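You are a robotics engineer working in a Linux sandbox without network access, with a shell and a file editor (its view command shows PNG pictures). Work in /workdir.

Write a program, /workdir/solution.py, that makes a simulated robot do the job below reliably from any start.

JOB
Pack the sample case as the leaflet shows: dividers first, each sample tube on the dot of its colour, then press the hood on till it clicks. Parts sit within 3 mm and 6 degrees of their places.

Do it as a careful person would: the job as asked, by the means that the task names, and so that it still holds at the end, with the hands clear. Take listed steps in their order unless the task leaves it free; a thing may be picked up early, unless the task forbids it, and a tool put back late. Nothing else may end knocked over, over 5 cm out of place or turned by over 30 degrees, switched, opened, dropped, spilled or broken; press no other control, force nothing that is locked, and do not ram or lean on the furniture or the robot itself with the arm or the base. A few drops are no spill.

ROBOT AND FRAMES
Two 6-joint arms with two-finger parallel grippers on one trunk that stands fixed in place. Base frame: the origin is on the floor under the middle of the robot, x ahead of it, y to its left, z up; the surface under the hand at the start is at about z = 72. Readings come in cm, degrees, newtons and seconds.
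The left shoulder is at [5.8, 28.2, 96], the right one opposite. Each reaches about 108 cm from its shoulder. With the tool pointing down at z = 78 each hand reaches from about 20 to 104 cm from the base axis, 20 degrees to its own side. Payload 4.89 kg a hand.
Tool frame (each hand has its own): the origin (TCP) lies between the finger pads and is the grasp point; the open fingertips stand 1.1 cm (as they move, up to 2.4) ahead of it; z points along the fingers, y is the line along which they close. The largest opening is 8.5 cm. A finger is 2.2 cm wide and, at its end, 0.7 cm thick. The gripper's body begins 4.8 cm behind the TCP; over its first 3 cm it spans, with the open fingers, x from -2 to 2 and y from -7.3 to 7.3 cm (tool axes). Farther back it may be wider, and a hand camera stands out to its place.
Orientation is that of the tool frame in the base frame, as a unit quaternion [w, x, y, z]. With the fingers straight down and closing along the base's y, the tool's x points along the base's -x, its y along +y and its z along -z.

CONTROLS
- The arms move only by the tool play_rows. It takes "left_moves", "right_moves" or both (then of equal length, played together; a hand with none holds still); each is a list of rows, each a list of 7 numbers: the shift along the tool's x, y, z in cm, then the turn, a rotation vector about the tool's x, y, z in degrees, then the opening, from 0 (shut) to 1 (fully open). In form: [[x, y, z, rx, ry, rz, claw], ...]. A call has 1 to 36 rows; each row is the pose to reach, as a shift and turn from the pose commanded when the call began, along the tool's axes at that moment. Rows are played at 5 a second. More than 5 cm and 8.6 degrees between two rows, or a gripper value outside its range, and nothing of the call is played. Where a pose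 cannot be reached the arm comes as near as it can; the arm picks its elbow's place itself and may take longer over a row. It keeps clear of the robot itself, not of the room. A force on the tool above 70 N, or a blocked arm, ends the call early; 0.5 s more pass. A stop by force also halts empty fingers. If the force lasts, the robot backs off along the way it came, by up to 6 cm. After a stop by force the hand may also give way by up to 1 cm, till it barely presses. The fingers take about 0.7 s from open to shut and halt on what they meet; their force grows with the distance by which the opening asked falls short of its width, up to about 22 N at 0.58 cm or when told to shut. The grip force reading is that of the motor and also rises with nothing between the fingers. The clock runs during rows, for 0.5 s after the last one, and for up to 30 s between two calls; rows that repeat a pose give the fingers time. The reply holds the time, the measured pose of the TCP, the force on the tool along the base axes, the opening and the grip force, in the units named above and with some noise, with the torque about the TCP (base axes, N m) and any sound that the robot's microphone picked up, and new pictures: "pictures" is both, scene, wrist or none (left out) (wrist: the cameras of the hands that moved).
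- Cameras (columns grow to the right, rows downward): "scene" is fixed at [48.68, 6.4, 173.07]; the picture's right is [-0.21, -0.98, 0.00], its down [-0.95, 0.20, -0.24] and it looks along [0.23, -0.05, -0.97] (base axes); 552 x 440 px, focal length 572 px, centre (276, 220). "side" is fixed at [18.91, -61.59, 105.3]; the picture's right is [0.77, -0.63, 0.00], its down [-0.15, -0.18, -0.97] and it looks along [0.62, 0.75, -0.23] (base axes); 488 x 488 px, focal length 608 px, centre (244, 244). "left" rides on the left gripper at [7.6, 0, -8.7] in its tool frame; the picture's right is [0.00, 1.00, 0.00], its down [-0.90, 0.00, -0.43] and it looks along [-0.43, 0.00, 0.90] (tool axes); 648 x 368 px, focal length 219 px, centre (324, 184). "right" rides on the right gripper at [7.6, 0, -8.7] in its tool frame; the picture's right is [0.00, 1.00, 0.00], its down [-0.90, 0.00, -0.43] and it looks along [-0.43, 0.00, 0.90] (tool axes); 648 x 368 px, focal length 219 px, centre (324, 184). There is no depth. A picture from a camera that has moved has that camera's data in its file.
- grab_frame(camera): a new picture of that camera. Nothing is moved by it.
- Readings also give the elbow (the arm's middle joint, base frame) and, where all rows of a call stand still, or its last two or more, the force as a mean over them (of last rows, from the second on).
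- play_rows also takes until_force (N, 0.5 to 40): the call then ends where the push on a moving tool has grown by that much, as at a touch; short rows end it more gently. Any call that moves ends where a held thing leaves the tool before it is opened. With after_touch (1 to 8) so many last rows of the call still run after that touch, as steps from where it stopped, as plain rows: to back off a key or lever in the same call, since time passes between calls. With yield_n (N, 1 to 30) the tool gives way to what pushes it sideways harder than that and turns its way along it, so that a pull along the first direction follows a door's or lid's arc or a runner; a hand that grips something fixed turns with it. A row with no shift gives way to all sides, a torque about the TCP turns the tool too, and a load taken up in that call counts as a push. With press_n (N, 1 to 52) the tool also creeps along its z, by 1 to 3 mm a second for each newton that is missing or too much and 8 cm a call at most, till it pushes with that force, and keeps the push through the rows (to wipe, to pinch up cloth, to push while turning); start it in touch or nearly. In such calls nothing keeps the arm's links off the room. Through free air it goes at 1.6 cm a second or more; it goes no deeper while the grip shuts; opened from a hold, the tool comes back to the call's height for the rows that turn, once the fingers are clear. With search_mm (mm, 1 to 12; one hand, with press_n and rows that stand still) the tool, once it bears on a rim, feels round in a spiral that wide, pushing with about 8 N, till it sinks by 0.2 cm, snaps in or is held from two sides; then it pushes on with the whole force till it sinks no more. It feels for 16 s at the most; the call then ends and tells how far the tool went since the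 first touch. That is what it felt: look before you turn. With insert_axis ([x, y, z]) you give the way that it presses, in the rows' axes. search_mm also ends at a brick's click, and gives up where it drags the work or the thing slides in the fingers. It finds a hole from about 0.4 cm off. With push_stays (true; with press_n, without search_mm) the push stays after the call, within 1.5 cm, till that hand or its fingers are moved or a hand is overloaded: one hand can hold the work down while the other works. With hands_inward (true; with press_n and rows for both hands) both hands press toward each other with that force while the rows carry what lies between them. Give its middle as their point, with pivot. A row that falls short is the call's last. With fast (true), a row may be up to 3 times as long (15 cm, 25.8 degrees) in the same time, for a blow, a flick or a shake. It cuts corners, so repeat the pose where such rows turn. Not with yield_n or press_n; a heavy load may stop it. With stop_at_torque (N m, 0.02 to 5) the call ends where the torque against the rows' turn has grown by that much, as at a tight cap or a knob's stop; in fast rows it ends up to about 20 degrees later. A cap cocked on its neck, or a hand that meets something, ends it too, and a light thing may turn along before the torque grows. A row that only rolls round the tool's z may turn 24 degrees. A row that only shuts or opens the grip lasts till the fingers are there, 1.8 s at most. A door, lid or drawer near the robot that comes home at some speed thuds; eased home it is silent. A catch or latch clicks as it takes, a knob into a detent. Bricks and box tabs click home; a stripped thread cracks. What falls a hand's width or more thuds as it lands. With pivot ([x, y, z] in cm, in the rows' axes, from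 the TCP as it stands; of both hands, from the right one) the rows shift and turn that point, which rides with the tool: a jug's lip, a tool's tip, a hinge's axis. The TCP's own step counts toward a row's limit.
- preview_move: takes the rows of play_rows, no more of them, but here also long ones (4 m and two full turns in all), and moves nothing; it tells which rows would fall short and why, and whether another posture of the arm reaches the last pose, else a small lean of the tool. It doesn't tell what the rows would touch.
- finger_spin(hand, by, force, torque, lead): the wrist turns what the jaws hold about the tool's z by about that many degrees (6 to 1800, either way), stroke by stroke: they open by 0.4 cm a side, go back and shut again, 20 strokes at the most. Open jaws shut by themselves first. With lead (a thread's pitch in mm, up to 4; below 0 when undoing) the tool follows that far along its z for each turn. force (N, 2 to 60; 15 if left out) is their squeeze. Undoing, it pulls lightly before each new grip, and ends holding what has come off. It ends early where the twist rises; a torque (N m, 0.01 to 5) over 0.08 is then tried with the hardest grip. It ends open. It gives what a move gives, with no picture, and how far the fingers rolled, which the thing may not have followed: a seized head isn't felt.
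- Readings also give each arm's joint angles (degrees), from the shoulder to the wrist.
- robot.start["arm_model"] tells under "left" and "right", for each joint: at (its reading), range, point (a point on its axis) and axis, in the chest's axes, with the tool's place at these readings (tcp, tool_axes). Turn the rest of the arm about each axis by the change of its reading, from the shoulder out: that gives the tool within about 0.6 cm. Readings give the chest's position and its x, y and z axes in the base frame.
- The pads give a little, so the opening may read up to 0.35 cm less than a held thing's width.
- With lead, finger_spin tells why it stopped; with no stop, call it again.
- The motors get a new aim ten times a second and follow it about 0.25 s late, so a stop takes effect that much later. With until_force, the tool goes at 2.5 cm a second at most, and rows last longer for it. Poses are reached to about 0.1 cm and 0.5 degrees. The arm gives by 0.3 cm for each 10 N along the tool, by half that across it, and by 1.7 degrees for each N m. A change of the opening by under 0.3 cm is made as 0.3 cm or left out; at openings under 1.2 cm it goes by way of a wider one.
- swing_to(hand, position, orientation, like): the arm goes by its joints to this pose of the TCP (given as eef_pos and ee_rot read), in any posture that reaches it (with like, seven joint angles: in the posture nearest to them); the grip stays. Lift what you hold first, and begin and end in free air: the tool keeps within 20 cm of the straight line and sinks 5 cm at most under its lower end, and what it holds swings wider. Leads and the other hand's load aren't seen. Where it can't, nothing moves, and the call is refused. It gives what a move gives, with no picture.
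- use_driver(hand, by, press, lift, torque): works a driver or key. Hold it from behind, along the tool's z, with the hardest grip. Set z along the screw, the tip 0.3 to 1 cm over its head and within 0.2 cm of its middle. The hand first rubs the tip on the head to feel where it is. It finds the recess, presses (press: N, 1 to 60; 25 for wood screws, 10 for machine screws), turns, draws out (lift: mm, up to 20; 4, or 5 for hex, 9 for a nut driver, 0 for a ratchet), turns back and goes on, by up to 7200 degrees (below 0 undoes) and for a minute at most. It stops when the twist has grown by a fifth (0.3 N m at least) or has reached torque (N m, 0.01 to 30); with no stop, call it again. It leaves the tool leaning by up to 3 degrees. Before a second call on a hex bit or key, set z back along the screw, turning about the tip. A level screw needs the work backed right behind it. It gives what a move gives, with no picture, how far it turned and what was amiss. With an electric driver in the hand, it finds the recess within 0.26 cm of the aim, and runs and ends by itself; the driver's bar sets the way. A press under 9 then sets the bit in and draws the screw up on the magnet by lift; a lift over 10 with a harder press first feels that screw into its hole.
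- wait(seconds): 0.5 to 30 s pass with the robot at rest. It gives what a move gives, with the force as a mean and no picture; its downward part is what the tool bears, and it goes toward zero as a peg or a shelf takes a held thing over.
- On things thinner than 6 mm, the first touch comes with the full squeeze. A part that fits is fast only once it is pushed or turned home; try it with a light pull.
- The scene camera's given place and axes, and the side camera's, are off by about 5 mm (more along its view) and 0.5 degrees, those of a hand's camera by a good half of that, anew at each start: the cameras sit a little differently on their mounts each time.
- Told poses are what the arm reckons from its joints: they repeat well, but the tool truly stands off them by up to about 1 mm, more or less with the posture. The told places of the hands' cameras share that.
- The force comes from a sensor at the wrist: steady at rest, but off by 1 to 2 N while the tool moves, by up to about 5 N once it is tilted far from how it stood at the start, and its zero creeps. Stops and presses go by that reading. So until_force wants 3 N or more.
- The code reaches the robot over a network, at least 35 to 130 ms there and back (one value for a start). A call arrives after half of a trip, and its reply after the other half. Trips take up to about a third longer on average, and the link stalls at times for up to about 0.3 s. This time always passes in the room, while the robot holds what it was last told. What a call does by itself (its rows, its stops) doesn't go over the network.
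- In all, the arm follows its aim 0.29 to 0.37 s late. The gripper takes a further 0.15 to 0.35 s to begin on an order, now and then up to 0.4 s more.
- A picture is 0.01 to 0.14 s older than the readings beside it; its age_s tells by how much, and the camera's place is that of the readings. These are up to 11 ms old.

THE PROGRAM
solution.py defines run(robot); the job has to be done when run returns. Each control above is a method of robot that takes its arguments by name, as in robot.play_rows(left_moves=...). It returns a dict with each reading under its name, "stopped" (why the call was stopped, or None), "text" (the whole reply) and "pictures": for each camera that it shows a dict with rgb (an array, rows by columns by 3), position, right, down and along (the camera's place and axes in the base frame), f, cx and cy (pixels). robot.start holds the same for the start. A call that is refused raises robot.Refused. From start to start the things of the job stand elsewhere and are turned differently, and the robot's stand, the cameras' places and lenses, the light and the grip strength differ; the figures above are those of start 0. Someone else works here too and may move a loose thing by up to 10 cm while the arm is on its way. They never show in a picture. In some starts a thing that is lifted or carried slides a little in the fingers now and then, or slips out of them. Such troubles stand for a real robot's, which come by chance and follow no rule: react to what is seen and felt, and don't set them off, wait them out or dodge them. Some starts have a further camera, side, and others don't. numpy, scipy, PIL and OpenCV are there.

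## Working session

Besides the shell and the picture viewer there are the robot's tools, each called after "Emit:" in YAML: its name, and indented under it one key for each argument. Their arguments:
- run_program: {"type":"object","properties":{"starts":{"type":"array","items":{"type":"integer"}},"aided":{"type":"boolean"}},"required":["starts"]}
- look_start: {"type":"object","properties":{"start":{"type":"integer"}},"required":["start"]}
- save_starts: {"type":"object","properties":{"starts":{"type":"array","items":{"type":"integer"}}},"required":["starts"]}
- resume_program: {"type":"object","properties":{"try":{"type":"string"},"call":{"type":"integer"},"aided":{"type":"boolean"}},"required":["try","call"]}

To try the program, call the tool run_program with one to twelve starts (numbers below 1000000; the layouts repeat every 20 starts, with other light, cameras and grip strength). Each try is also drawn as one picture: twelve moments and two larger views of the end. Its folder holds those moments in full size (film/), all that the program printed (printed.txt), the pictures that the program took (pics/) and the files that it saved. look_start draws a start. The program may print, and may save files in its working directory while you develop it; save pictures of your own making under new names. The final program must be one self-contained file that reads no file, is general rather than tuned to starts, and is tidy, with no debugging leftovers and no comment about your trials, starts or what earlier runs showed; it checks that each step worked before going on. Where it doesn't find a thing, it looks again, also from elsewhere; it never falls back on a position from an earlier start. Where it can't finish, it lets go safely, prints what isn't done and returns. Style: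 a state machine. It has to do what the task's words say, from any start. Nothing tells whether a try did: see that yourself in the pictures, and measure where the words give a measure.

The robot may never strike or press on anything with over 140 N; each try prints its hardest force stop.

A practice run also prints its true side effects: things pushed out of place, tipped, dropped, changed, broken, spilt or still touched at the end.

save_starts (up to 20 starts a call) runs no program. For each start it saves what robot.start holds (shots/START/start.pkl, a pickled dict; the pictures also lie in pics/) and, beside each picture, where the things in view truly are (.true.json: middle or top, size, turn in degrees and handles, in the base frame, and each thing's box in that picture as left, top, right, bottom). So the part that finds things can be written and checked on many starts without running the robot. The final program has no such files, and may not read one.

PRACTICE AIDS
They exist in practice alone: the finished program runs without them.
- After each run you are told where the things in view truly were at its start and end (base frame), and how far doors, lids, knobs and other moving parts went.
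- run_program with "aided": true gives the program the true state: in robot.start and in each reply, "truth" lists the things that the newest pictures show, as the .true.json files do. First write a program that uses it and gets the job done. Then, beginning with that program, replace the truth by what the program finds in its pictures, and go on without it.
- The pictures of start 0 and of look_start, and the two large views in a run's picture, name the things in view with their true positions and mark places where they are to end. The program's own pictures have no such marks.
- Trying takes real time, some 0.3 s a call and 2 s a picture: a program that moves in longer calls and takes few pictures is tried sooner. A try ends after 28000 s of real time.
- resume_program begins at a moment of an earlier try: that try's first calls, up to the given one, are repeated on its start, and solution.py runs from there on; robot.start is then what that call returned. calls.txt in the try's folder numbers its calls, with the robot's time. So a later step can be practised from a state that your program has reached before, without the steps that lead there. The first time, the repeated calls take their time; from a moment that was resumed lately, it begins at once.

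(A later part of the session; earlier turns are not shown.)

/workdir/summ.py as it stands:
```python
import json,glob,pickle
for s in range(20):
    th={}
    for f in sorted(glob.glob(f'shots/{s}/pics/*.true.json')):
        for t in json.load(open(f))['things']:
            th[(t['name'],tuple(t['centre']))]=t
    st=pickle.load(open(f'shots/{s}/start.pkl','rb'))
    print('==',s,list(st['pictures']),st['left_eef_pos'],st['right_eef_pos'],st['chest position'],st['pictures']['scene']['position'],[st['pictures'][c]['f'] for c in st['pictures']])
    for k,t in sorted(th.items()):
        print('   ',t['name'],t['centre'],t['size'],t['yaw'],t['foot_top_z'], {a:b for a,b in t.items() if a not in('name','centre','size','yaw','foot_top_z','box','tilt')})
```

View /workdir/tmp/m0.png

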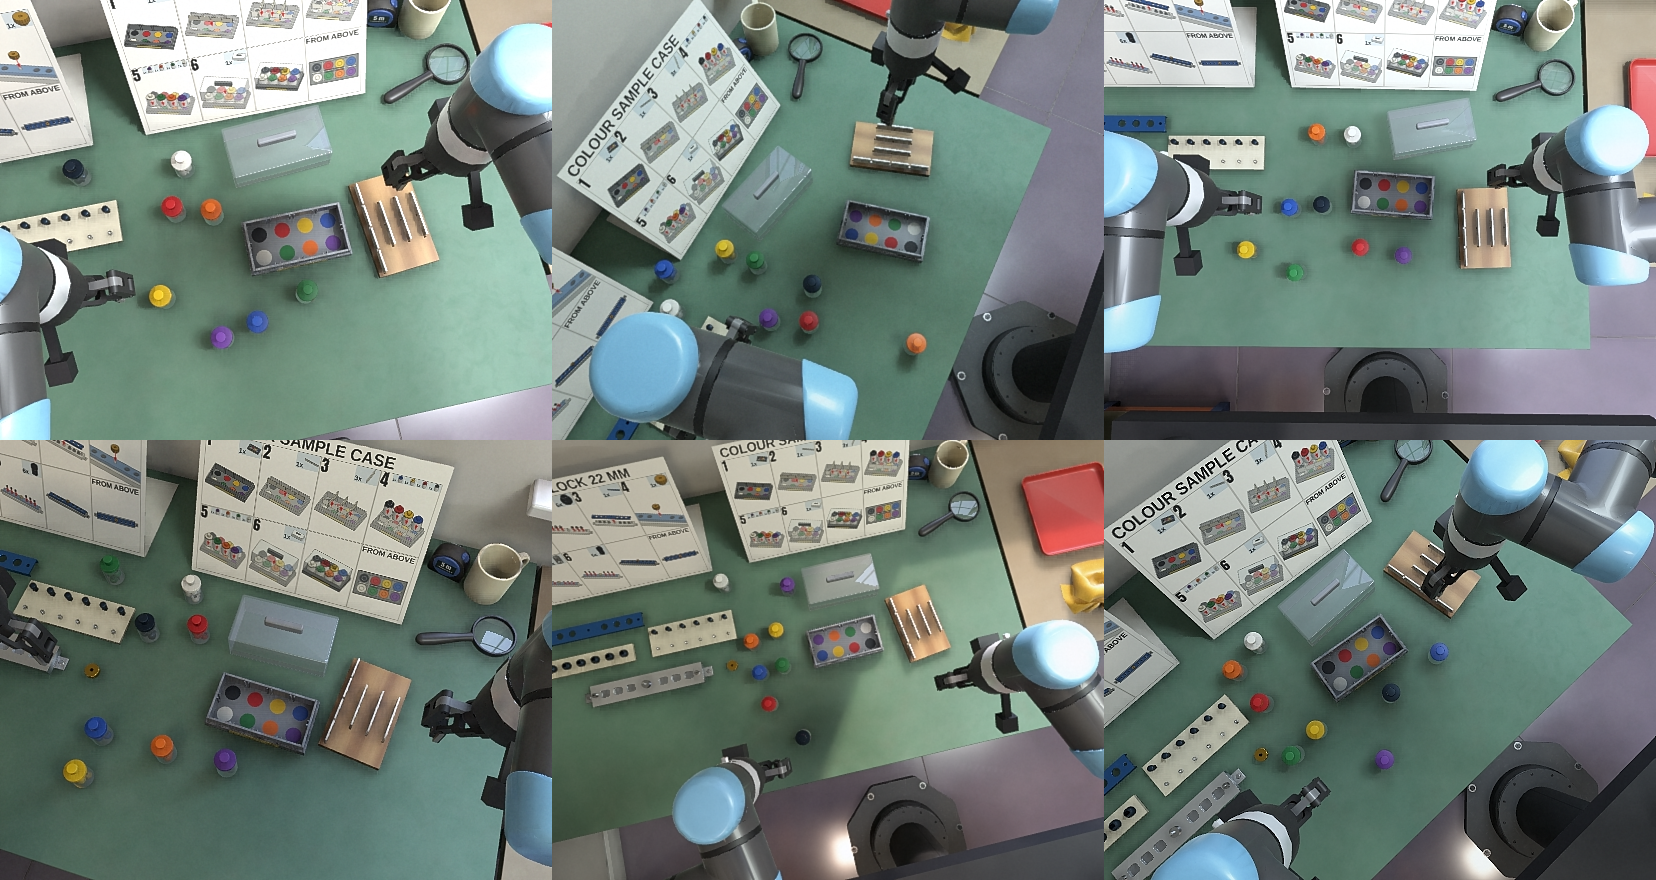

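View /workdir/tmp/m1.png

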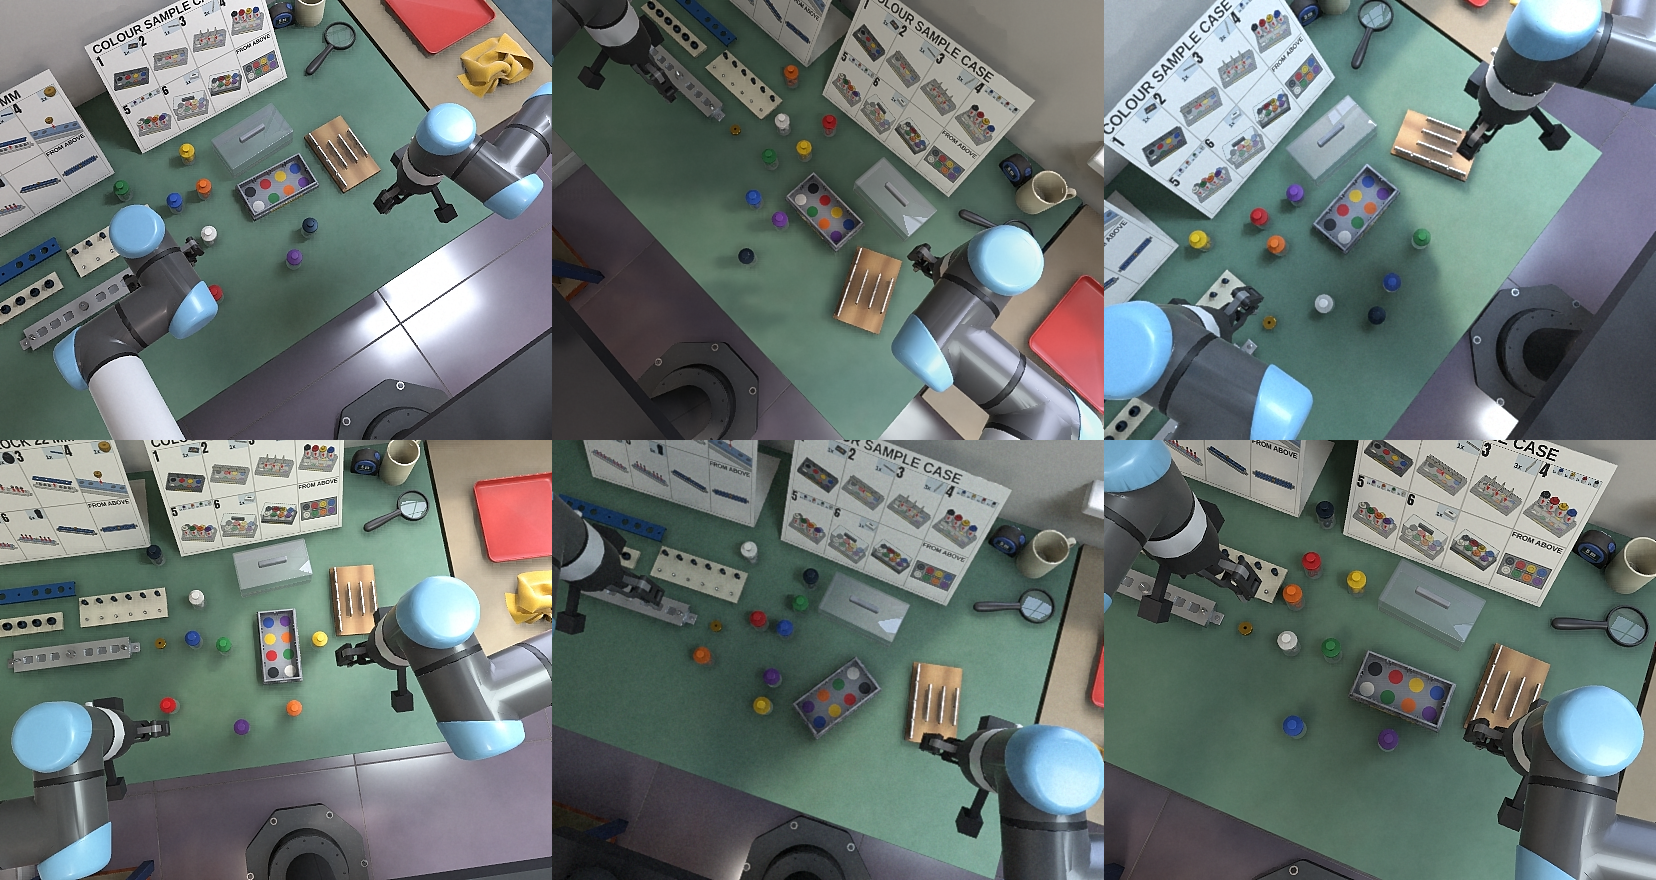

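View /workdir/tmp/m2.png

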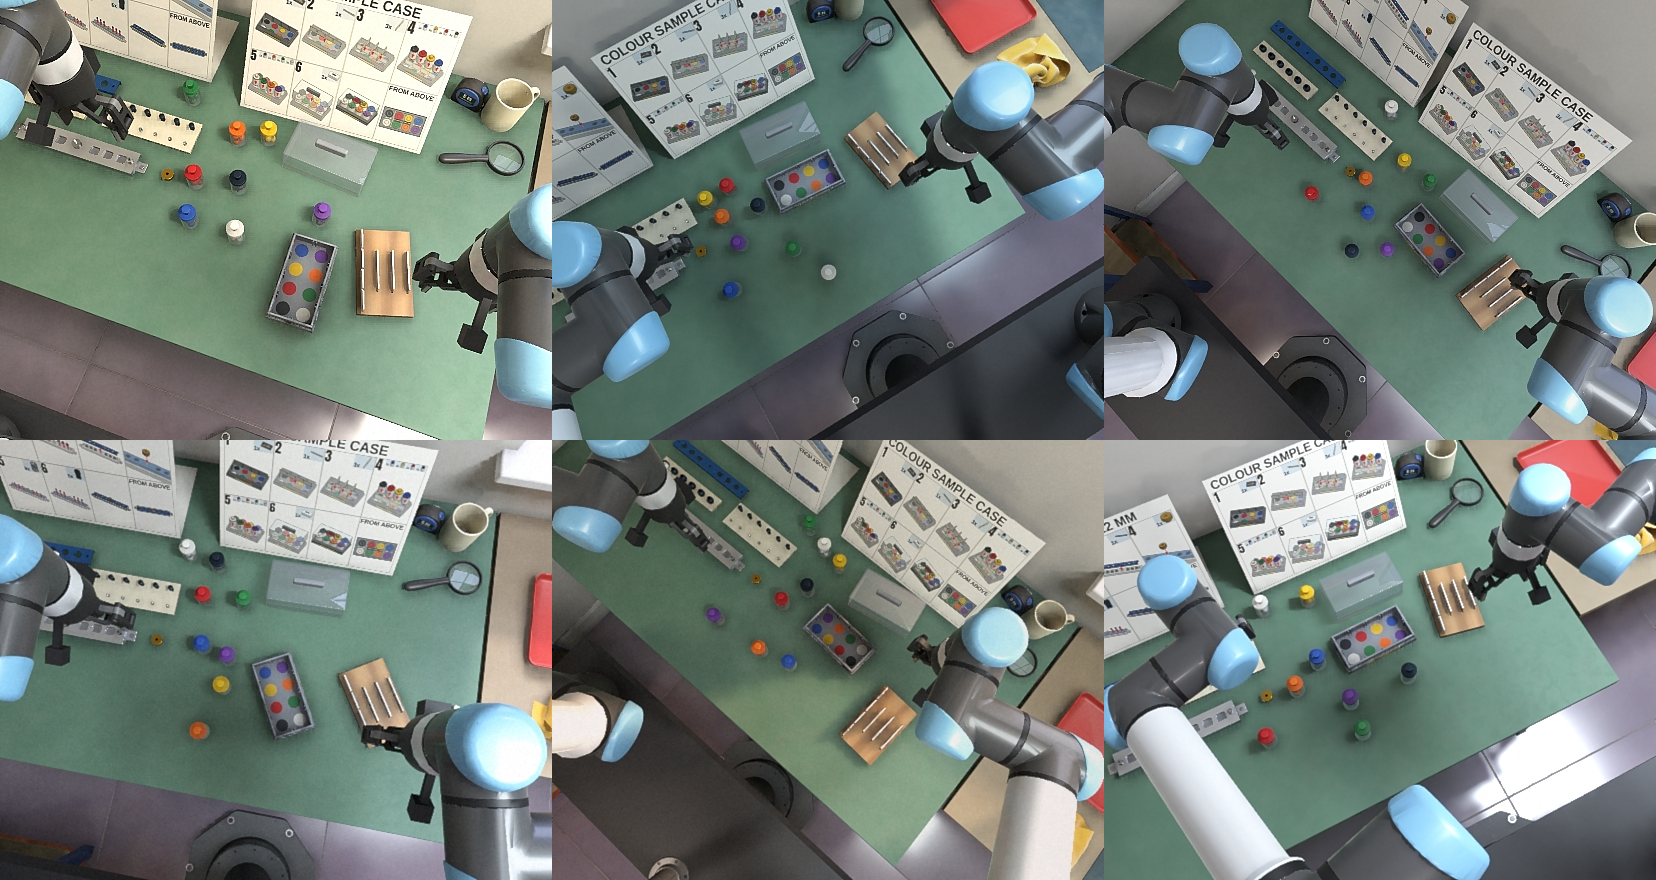

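```bash
cd /workdir; python3 - <<'E'
import cv2,numpy as np
a=cv2.imread('shots/0/pics/000_side.png'); 
cv2.imwrite('tmp/a.png',cv2.resize(a[120:460,60:488],None,fx=3,fy=3,interpolation=cv2.INTER_CUBIC))
E
python3 summ.py | grep -E "==|sample tube" | awk '{ if ($1=="==") printf "\n%s: ",$2; else printf "%s %s  ",$3,$4}'
```

```text
0: [53.3, 13.8,  [54.6, 7.6,  [58.0, -1.6,  [62.1, 22.6,  [75.0, 11.7,  [76.9, 18.2,  [84.8, 15.3,  [87.1, 34.1,  
1: [43.0, 19.9,  [62.7, 25.5,  [65.5, 18.9,  [69.8, 28.6,  [77.8, 19.9,  [84.4, 20.7,  [87.5, 35.8,  [92.8, 29.9,  
2: [45.9, 20.1,  [49.7, -2.8,  [50.6, 30.6,  [51.3, 6.3,  [59.8, 21.6,  [60.4, 14.7,  [75.6, 8.3,  [76.2, 16.0,  
3: [49.0, 24.6,  [56.6, 24.4,  [56.8, 12.7,  [57.6, 2.1,  [77.3, 23.9,  [79.7, 14.8,  [86.9, 35.0,  [87.3, 18.8,  
4: [50.7, 27.1,  [60.4, 33.3,  [68.3, 34.0,  [68.8, 28.2,  [76.3, 34.4,  [77.7, 27.9,  [88.3, 22.8,  [92.9, 38.8,  
5: [49.8, 23.2,  [57.8, 1.0,  [58.3, 13.5,  [62.5, 35.8,  [63.0, 29.2,  [74.3, 33.7,  [83.0, 33.5,  [84.5, 26.7,  
6: [60.3, 6.5,  [63.1, 26.1,  [64.8, -0.7,  [75.6, 20.1,  [86.3, 15.1,  [86.9, 22.7,  [96.3, 13.9,  [96.4, 31.7,  
7: [51.9, 9.0,  [62.5, 18.1,  [63.2, 9.8,  [72.3, 23.0,  [79.7, 18.5,  [81.0, 27.5,  [88.9, 18.9,  [92.1, 35.6,  
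8: [50.9, 25.7,  [52.7, 18.6,  [53.8, 7.7,  [60.5, 30.6,  [75.9, 27.8,  [80.0, 17.2,  [82.4, 25.7,  [88.8, 37.1,  
9: [54.2, 13.1,  [56.9, 0.5,  [61.4, 29.4,  [72.3, -7.8,  [73.9, 15.1,  [76.4, 22.2,  [86.3, 20.3,  [99.2, 29.5,  
10: [53.2, 24.0,  [59.3, 40.1,  [59.7, 24.2,  [70.8, 25.1,  [70.9, 31.4,  [77.3, 23.7,  [84.0, 23.6,  [85.6, 39.0,  
11: [53.0, 13.8,  [57.1, -2.7,  [67.0, 21.3,  [68.8, 13.2,  [75.8, 24.2,  [82.9, 14.0,  [83.3, 23.5,  [94.3, 25.5,  
12: [58.9, 16.8,  [58.9, 27.3,  [67.7, 29.5,  [68.3, 1.5,  [69.6, 20.3,  [80.6, 24.6,  [82.9, 18.2,  [87.2, 38.2,  
13: [46.7, 6.4,  [54.8, 28.2,  [55.9, 10.8,  [63.6, 21.4,  [69.2, 12.9,  [71.1, 21.7,  [77.1, 23.2,  [77.3, 17.1,  
14: [51.7, 20.0,  [55.3, 38.0,  [58.1, 13.7,  [61.6, 23.9,  [67.8, 30.6,  [78.4, 26.6,  [78.9, 18.0,  [87.0, 39.4,  
15: [48.5, 16.3,  [59.2, 13.5,  [65.9, 13.7,  [67.5, 19.8,  [78.7, 21.9,  [79.4, 12.7,  [87.4, 20.4,  [89.1, 27.8,  
16: [41.9, 36.1,  [43.0, 21.2,  [45.3, 13.0,  [56.6, 25.5,  [63.8, 22.9,  [74.6, 20.8,  [75.6, 27.0,  [78.0, 34.4,  
17: [49.8, 24.8,  [57.0, 9.6,  [57.3, 24.2,  [57.4, 44.2,  [65.5, 33.9,  [69.3, 26.9,  [85.1, 22.4,  [87.6, 33.2,  
18: [59.8, 13.6,  [71.8, 14.7,  [77.6, 23.2,  [83.4, 14.0,  [88.9, 23.3,  [89.9, 13.9,  [96.7, 12.7,  [97.9, 32.3,  
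19: [55.7, 32.5,  [58.4, 9.5,  [59.8, 16.9,  [70.5, 26.5,  [77.4, 30.5,  [87.8, 32.8,  [90.2, 46.4,  [91.2, 25.5,  
```

View /workdir/tmp/a.png

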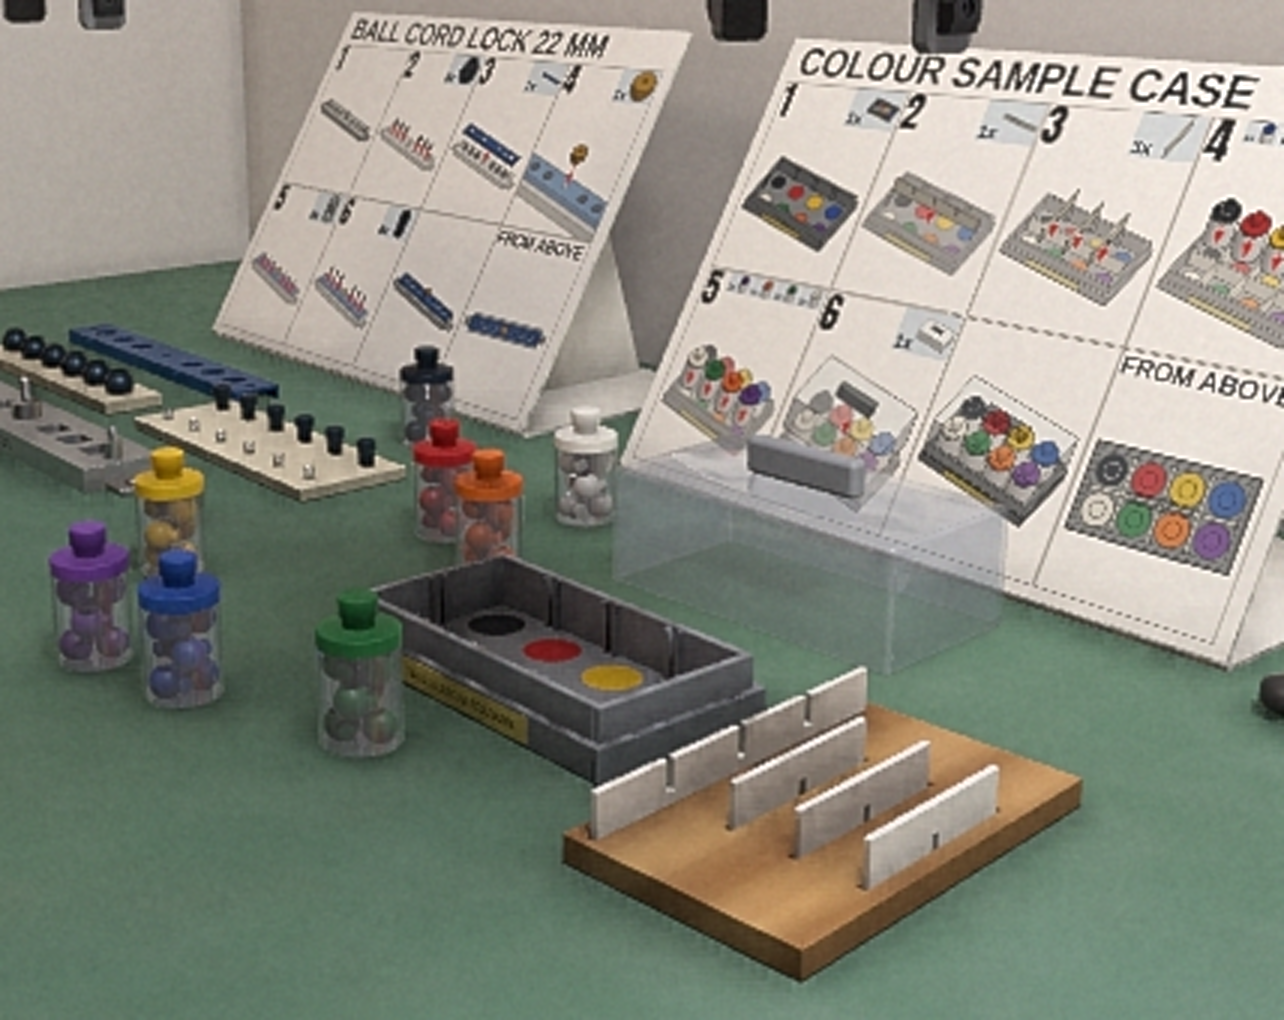

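```bash
cd /workdir; cat > lib0.py <<'E'
import numpy as np, pickle, cv2
from scipy.spatial.transform import Rotation as Rot
def qR(q): return Rot.from_quat([q[1],q[2],q[3],q[0]]).as_matrix()
def Rz(d): return Rot.from_euler('z',d,degrees=True).as_matrix()
DOWN=np.diag([-1.,1.,-1.])
def down(yaw,pitch=0,roll=0): return Rz(yaw)@DOWN@Rot.from_euler('y',pitch,degrees=True).as_matrix()@Rot.from_euler('x',roll,degrees=True).as_matrix()
class Arm:
    def __init__(s,robot,name):
        s.r=robot;s.n=name;s.last=robot.start;s.open=min(1,robot.start[name+'_finger_gap']/8.5)
    @property
    def p(s): return np.array(s.last[s.n+'_eef_pos'],float)
    @property
    def R(s): return qR(s.last[s.n+'_ee_rot'])
    @property
    def F(s): return np.array(s.last[s.n+'_contact_force'],float)
    @property
    def T(s): return np.array(s.last[s.n+'_ft_torque'],float)
    @property
    def gap(s): return s.last[s.n+'_finger_gap']
    def play(s,rows,**k):
        s.last=s.r.play_rows(**{s.n+'_moves':[[float(x) for x in r] for r in rows]},**k)
        if s.last['stopped']: print('stopped',s.last['stopped'])
        return s.last
    def go(s,p,R=None,o=None,step=4.,hold=1,**k):
        if o is not None: s.open=o
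        if R is None: R=s.R
        d=s.R.T@(np.array(p,float)-s.p); rv=Rot.from_matrix(s.R.T@R).as_rotvec(degrees=True)
        n=int(max(1,np.ceil(np.linalg.norm(d)/step),np.ceil(np.linalg.norm(rv)/8.)))
        rows=[[*(d*i/n),*(rv*i/n),s.open] for i in range(1,n+1)]
        rows+=[rows[-1]]*hold
        return s.play(rows[:36],**k)
    def snap(s,log,tag):
        r=s.r.grab_frame(camera=s.n)
        pic=r['pictures'][s.n]
        log.append(dict(tag=tag,hand=s.n,pic=pic,p=s.p,R=s.R,gap=s.gap,truth=r.get('truth')))
        return pic
E
cat > solution.py <<'E'
import sys; sys.path.insert(0,'/workdir')
E
cat lib0.py > solution.py; cat >> solution.py <<'E'
def run(robot):
    A=Arm(robot,'right'); L=Arm(robot,'left'); log=[]
    L.go([55,45,102],down(0))
    A.last=L.last
    print(robot.grab_frame(camera='scene').keys())
    # leaflet
    A.go([85,-2,102],down(0,-35)); A.snap(log,'leaf'); print(A.last['text'])
    A.go([88,-2,95],down(0,-35)); A.snap(log,'leaf2')
    A.go([75,-2,100],down(0))
    for tag,p,R,o in [('hood',[84.6,-2,88],down(0),1),('case_hi',[68,-2,88],down(0),1),('case',[68,-2,82],down(0),1),('case_top',[69,-2,82],down(0,25),1),('case_top',[71,-2,79],down(0,25),1),('case_lo',[68,-2,79],down(0),0.5),
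        ('case_90',[68,-2,84],down(90),0.5),('case_90',[68,-6,79],down(90),0.),('rack_90',[67,-19,84],down(95),0.2),('rack_90',[67,-15,79],down(95),1),('rack',[67,-19,80],down(5),1)]:
        A.go(p,R,o,hold=3); A.snap(log,tag); print(tag,p,A.p,A.gap,A.last['right_joint angles'])
    A.go([60,-25,100],down(0))
    pickle.dump(log,open('log.pkl','wb'))
E
```

```text
(no output)
```

Emit:
run_program:
  starts: [0]
  aided: true

```text
start 0: the program ran to its end; ended at 36 s after 30 calls; force stops 0; side effects: none; picture: runs/002_start0/film.png
truly, at the start (base frame, cm): sample case middle [67.8, -2.0, 73.5], turned -89.0 degrees; long divider middle [66.8, -15.1, 73.7], turned 5.0 degrees; short divider middle [67.6, -24.1, 73.7], turned 5.0 degrees; short divider middle [67.3, -21.1, 73.7], turned 5.0 degrees; short divider middle [67.0, -18.1, 73.7], turned 5.0 degrees; sample tube middle [87.1, 34.1, 75.3], turned 137.0 degrees; sample tube middle [76.9, 18.2, 75.3], turned 85.0 degrees; sample tube middle [62.1, 22.6, 75.3], turned -71.0 degrees; sample tube middle [54.6, 7.6, 75.3], turned -7.0 degrees; sample tube middle [84.8, 15.3, 75.3], turned -40.0 degrees; sample tube middle [58.0, -1.6, 75.3], turned 128.0 degrees; sample tube middle [75.0, 11.7, 75.3], turned -79.0 degrees; sample tube middle [53.3, 13.8, 75.3], turned -34.0 degrees; case hood middle [84.6, -1.9, 76.1], turned -86.0 degrees; thumb nut middle [67.0, 30.7, 72.8], turned 0.0 degrees; divider rack middle [67.2, -19.6, 72.6], turned 5.0 degrees
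truly, at the end (base frame, cm): sample case middle [67.8, -2.0, 73.5], turned -89.0 degrees; long divider middle [66.8, -15.1, 73.7], turned 5.0 degrees; short divider middle [67.6, -24.1, 73.7], turned 5.0 degrees; short divider middle [67.3, -21.1, 73.7], turned 5.0 degrees; short divider middle [67.0, -18.1, 73.7], turned 5.0 degrees; sample tube middle [87.1, 34.1, 75.3], turned 137.0 degrees; sample tube middle [76.9, 18.2, 75.3], turned 85.0 degrees; sample tube middle [62.1, 22.6, 75.3], turned -71.0 degrees; sample tube middle [54.6, 7.6, 75.3], turned -7.0 degrees; sample tube middle [84.8, 15.3, 75.3], turned -40.0 degrees; sample tube middle [58.0, -1.6, 75.3], turned 128.0 degrees; sample tube middle [75.0, 11.7, 75.3], turned -79.0 degrees; sample tube middle [53.3, 13.8, 75.3], turned -34.0 degrees; case hood middle [82.1, -6.4, 76.1], turned -84.0 degrees; divider rack middle [67.2, -19.6, 72.6], turned 5.0 degrees; thumb nut middle [67.0, 30.7, 72.8], turned 0.0 degrees
dict_keys(['stopped', 'text', 'taken', 'truth', 'pictures'])
time: 4.3
left_eef_pos: [54.99, 44.99, 101.99]
left_ee_rot: [0.0, 0.0, 1.0, 0.0]
left_contact_force: [0.1, 0.1, 0.1]
left_ft_torque: [-0.02, 0.01, -0.02]
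left_finger_gap: 8.53
left_grip_force: 0.0
left_joint angles: [-19.4, 0.0, 0.0, 108.3, 108.3, 90.0, -19.4]
left_elbow: [6.22, 41.3, 138.5]
right_eef_pos: [85.0, -1.99, 101.92]
right_ee_rot: [0.301, 0.002, 0.954, 0.0]
right_contact_force: [-2.3, 0.2, 0.8]
right_ft_torque: [-0.02, -0.22, 0.02]
right_finger_gap: 8.53
right_grip_force: 0.1
right_joint angles: [21.5, 43.3, 0.0, 62.4, 138.8, 102.2, 18.0]
right_elbow: [32.91, -30.69, 126.9]
right joints allow a turn about the tool's z of: [150.0, -190.0]
chest position: [-0.01, -0.01, 96.0]
chest axes: [[1.0, 0.0001, 0.0], [-0.0001, 1.0, 0.0], [0.0, 0.0, 1.0]]
hood [84.6, -2, 88] [84.58 -1.98 87.92] 8.53 [18.2, 63.8, 0.0, 30.1, 93.7, 89.8, 18.3]
case_hi [68, -2, 88] [68.05 -2.   87.98] 8.53 [22.3, 39.5, 0.0, 75.6, 115.2, 89.9, 22.4]
case [68, -2, 82] [67.99 -2.05 82.03] 8.53 [22.3, 43.3, 0.0, 78.5, 122.0, 89.9, 22.4]
case_top [69, -2, 82] [68.98 -1.95 82.01] 8.53 [19.5, 57.3, 0.0, 49.0, 82.3, 82.3, 18.0]
case_top [71, -2, 79] [71.03 -2.05 79.  ] 8.53 [18.9, 61.7, 0.0, 44.9, 82.7, 82.1, 17.2]
case_lo [68, -2, 79] [68.01 -1.94 79.  ] 4.25 [22.4, 45.8, 0.0, 79.2, 125.0, 90.0, 22.0]
case_90 [68, -2, 84] [67.97 -2.01 84.  ] 4.25 [22.3, 42.0, 0.0, 77.7, 119.8, 90.0, -67.2]
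case_90 [68, -6, 79] [68.01 -6.04 78.95] 0.0 [19.3, 43.4, 0.0, 83.9, 127.3, 90.0, -70.6]
rack_90 [67, -19, 84] [ 67.08 -19.02  84.02] 1.67 [8.7, 32.2, 0.0, 95.1, 127.3, 89.9, -86.3]
rack_90 [67, -15, 79] [ 66.94 -14.96  79.01] 8.53 [12.5, 38.2, 0.0, 93.6, 131.5, 90.4, -82.7]
rack [67, -19, 80] [ 67.07 -19.02  79.97] 8.53 [8.7, 35.6, 0.0, 96.7, 132.6, 89.7, 3.7]
```

```bash
cd /workdir; ls runs/002_start0 runs/002_start0/pics; cat runs/002_start0/calls.txt | head -12; python3 - <<'E'
import pickle,cv2,numpy as np
log=pickle.load(open('runs/002_start0/log.pkl','rb'))
for i,l in enumerate(log):
    cv2.imwrite(f'tmp/e{i}.png',cv2.resize(l['pic']['rgb'][...,::-1],None,fx=2.5,fy=2.5,interpolation=cv2.INTER_CUBIC)); print(i,l['tag'],[(t['name'],t['centre']) for t in l['truth']['things'] if 'hood' in t['name']] if isinstance(l['truth'],dict) else [(t['name'],t['centre']) for t in l['truth'] if 'hood' in t['name']])
a=log[1]['pic']['rgb'][::-1,::-1,::-1]
cv2.imwrite('tmp/a.png',cv2.resize(a,None,fx=2.5,fy=2.5,interpolation=cv2.INTER_CUBIC))
E
```

```text
runs/002_start0:
calls.txt
film
film.png
log.pkl
pics
printed.txt
solution.py

runs/002_start0/pics:
000_left.json
000_left.png
000_right.json
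000_right.png
000_scene.json
000_scene.png
000_side.json
000_side.png
002_scene.json
002_scene.png
004_right.json
004_right.png
006_right.json
006_right.png
010_right.json
010_right.png
012_right.json
012_right.png
015_right.json
015_right.png
017_right.json
017_right.png
019_right.json
019_right.png
022_right.json
022_right.png
024_right.json
024_right.png
027_right.json
027_right.png
029_right.json
029_right.png
031_right.json
031_right.png
034_right.json
034_right.png
1 2.0 s play_rows
2 2.0 s grab_frame
3 4.3 s play_rows
4 4.4 s grab_frame
5 5.7 s play_rows
6 5.8 s grab_frame
7 7.8 s play_rows
8 9.9 s play_rows
9 10.0 s grab_frame
10 12.3 s play_rows
11 12.4 s grab_frame
12 14.1 s play_rows
0 leaf [('case hood', [84.6, -1.9, 76.1])]
1 leaf2 [('case hood', [84.6, -1.9, 76.1])]
2 hood [('case hood', [82.1, -6.4, 76.1])]
3 case_hi [('case hood', [82.1, -6.4, 76.1])]
4 case [('case hood', [82.1, -6.4, 76.1])]
5 case_top [('case hood', [82.1, -6.4, 76.1])]
6 case_top [('case hood', [82.1, -6.4, 76.1])]
7 case_lo [('case hood', [82.1, -6.4, 76.1])]
8 case_90 [('case hood', [82.1, -6.4, 76.1])]
9 case_90 [('case hood', [82.1, -6.4, 76.1])]
10 rack_90 [('case hood', [82.1, -6.4, 76.1])]
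11 rack_90 [('case hood', [82.1, -6.4, 76.1])]
12 rack [('case hood', [82.1, -6.4, 76.1])]
```

View /workdir/tmp/a.png

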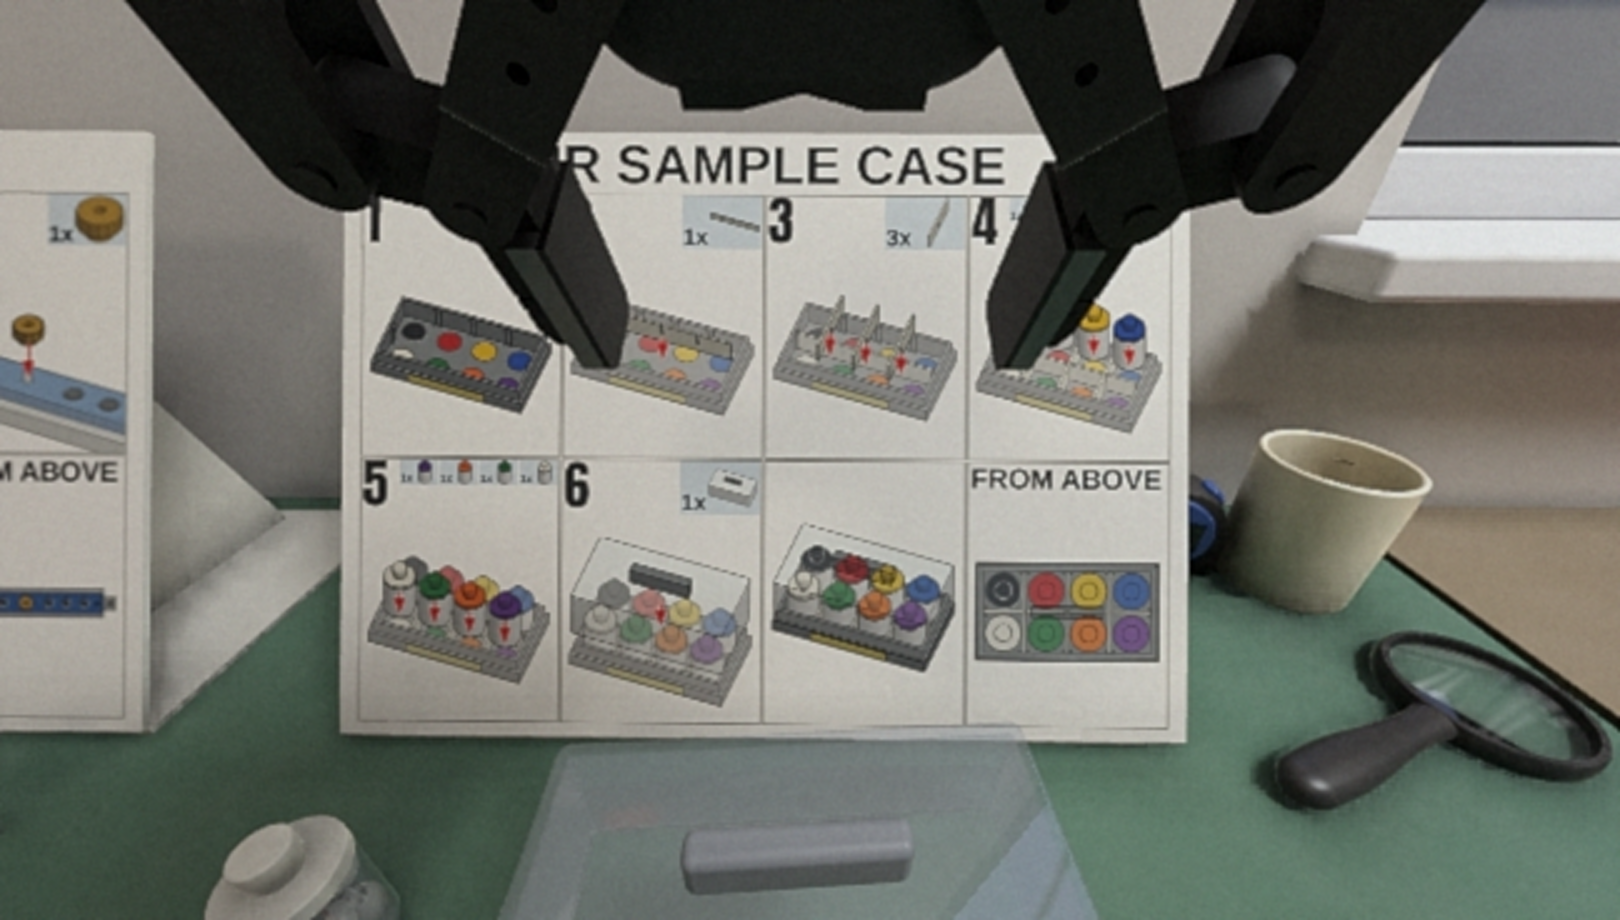

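View /workdir/tmp/e6.png

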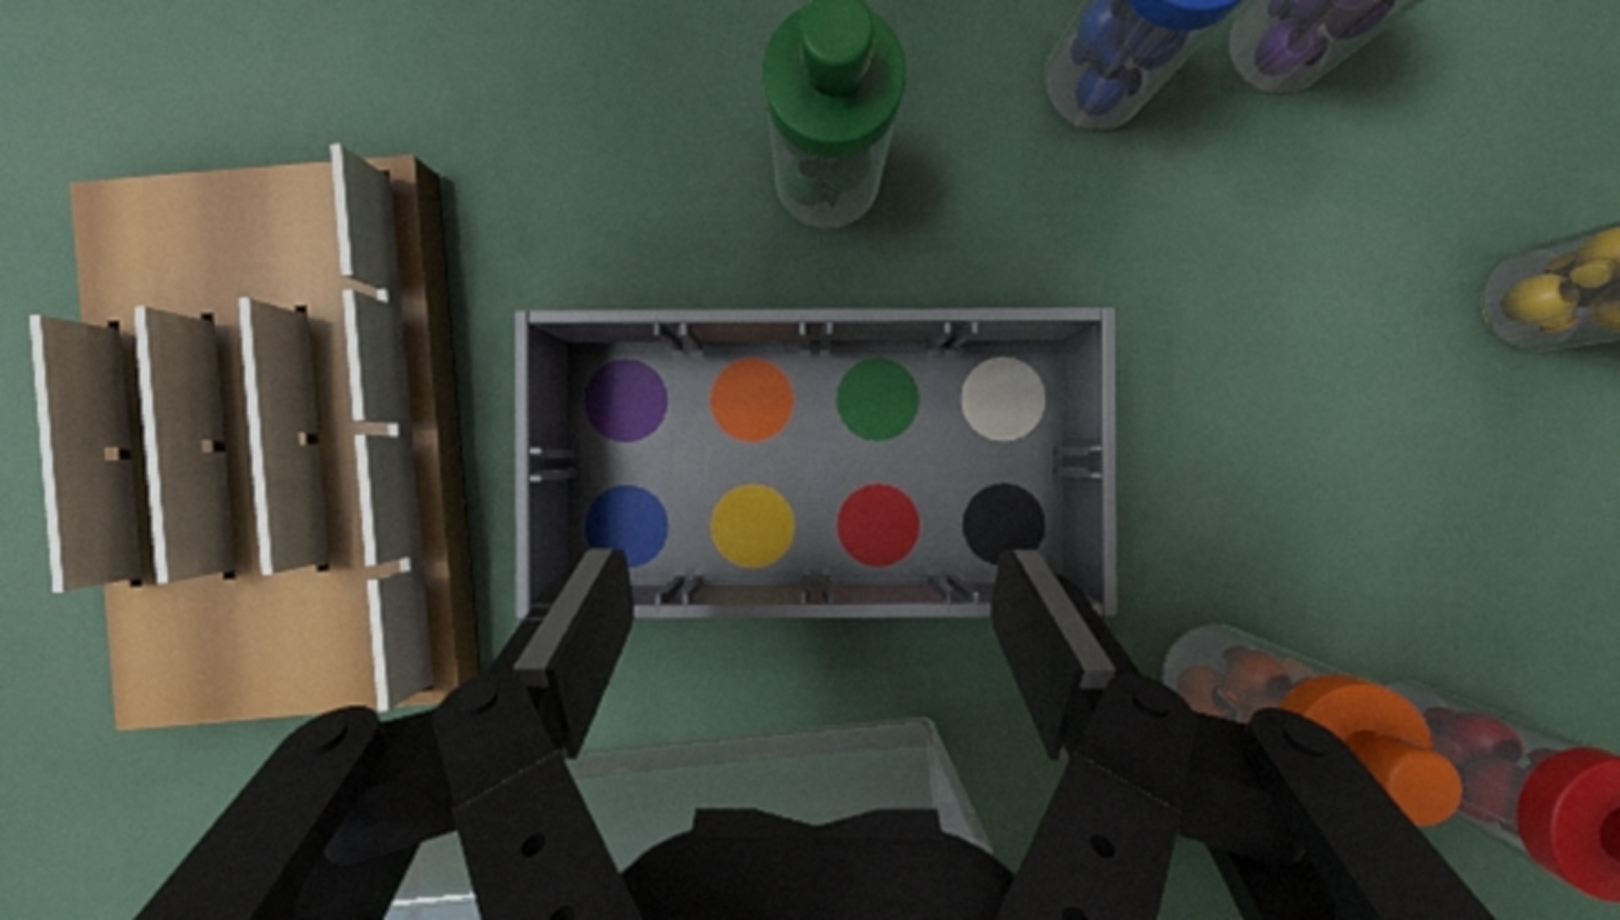

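```bash
cd /workdir; python3 - <<'E'
import pickle,cv2,numpy as np
log=pickle.load(open('runs/002_start0/log.pkl','rb'))
def crop(i,x0,y0,x1,y1,f,g=0.7):
    a=log[i]['pic']['rgb'][y0:y1,x0:x1,::-1]
    a=(255*(a/255.)**g).astype(np.uint8)
    return cv2.resize(a,None,fx=f,fy=f,interpolation=cv2.INTER_CUBIC)
cv2.imwrite('tmp/a.png',np.vstack([crop(7,180,70,480,230,5),crop(9,180,40,480,260,5)]))
cv2.imwrite('tmp/b.png',np.vstack([crop(11,0,0,648,300,2),crop(2,0,0,648,300,2)]))
E
```

```text
(no output)
```

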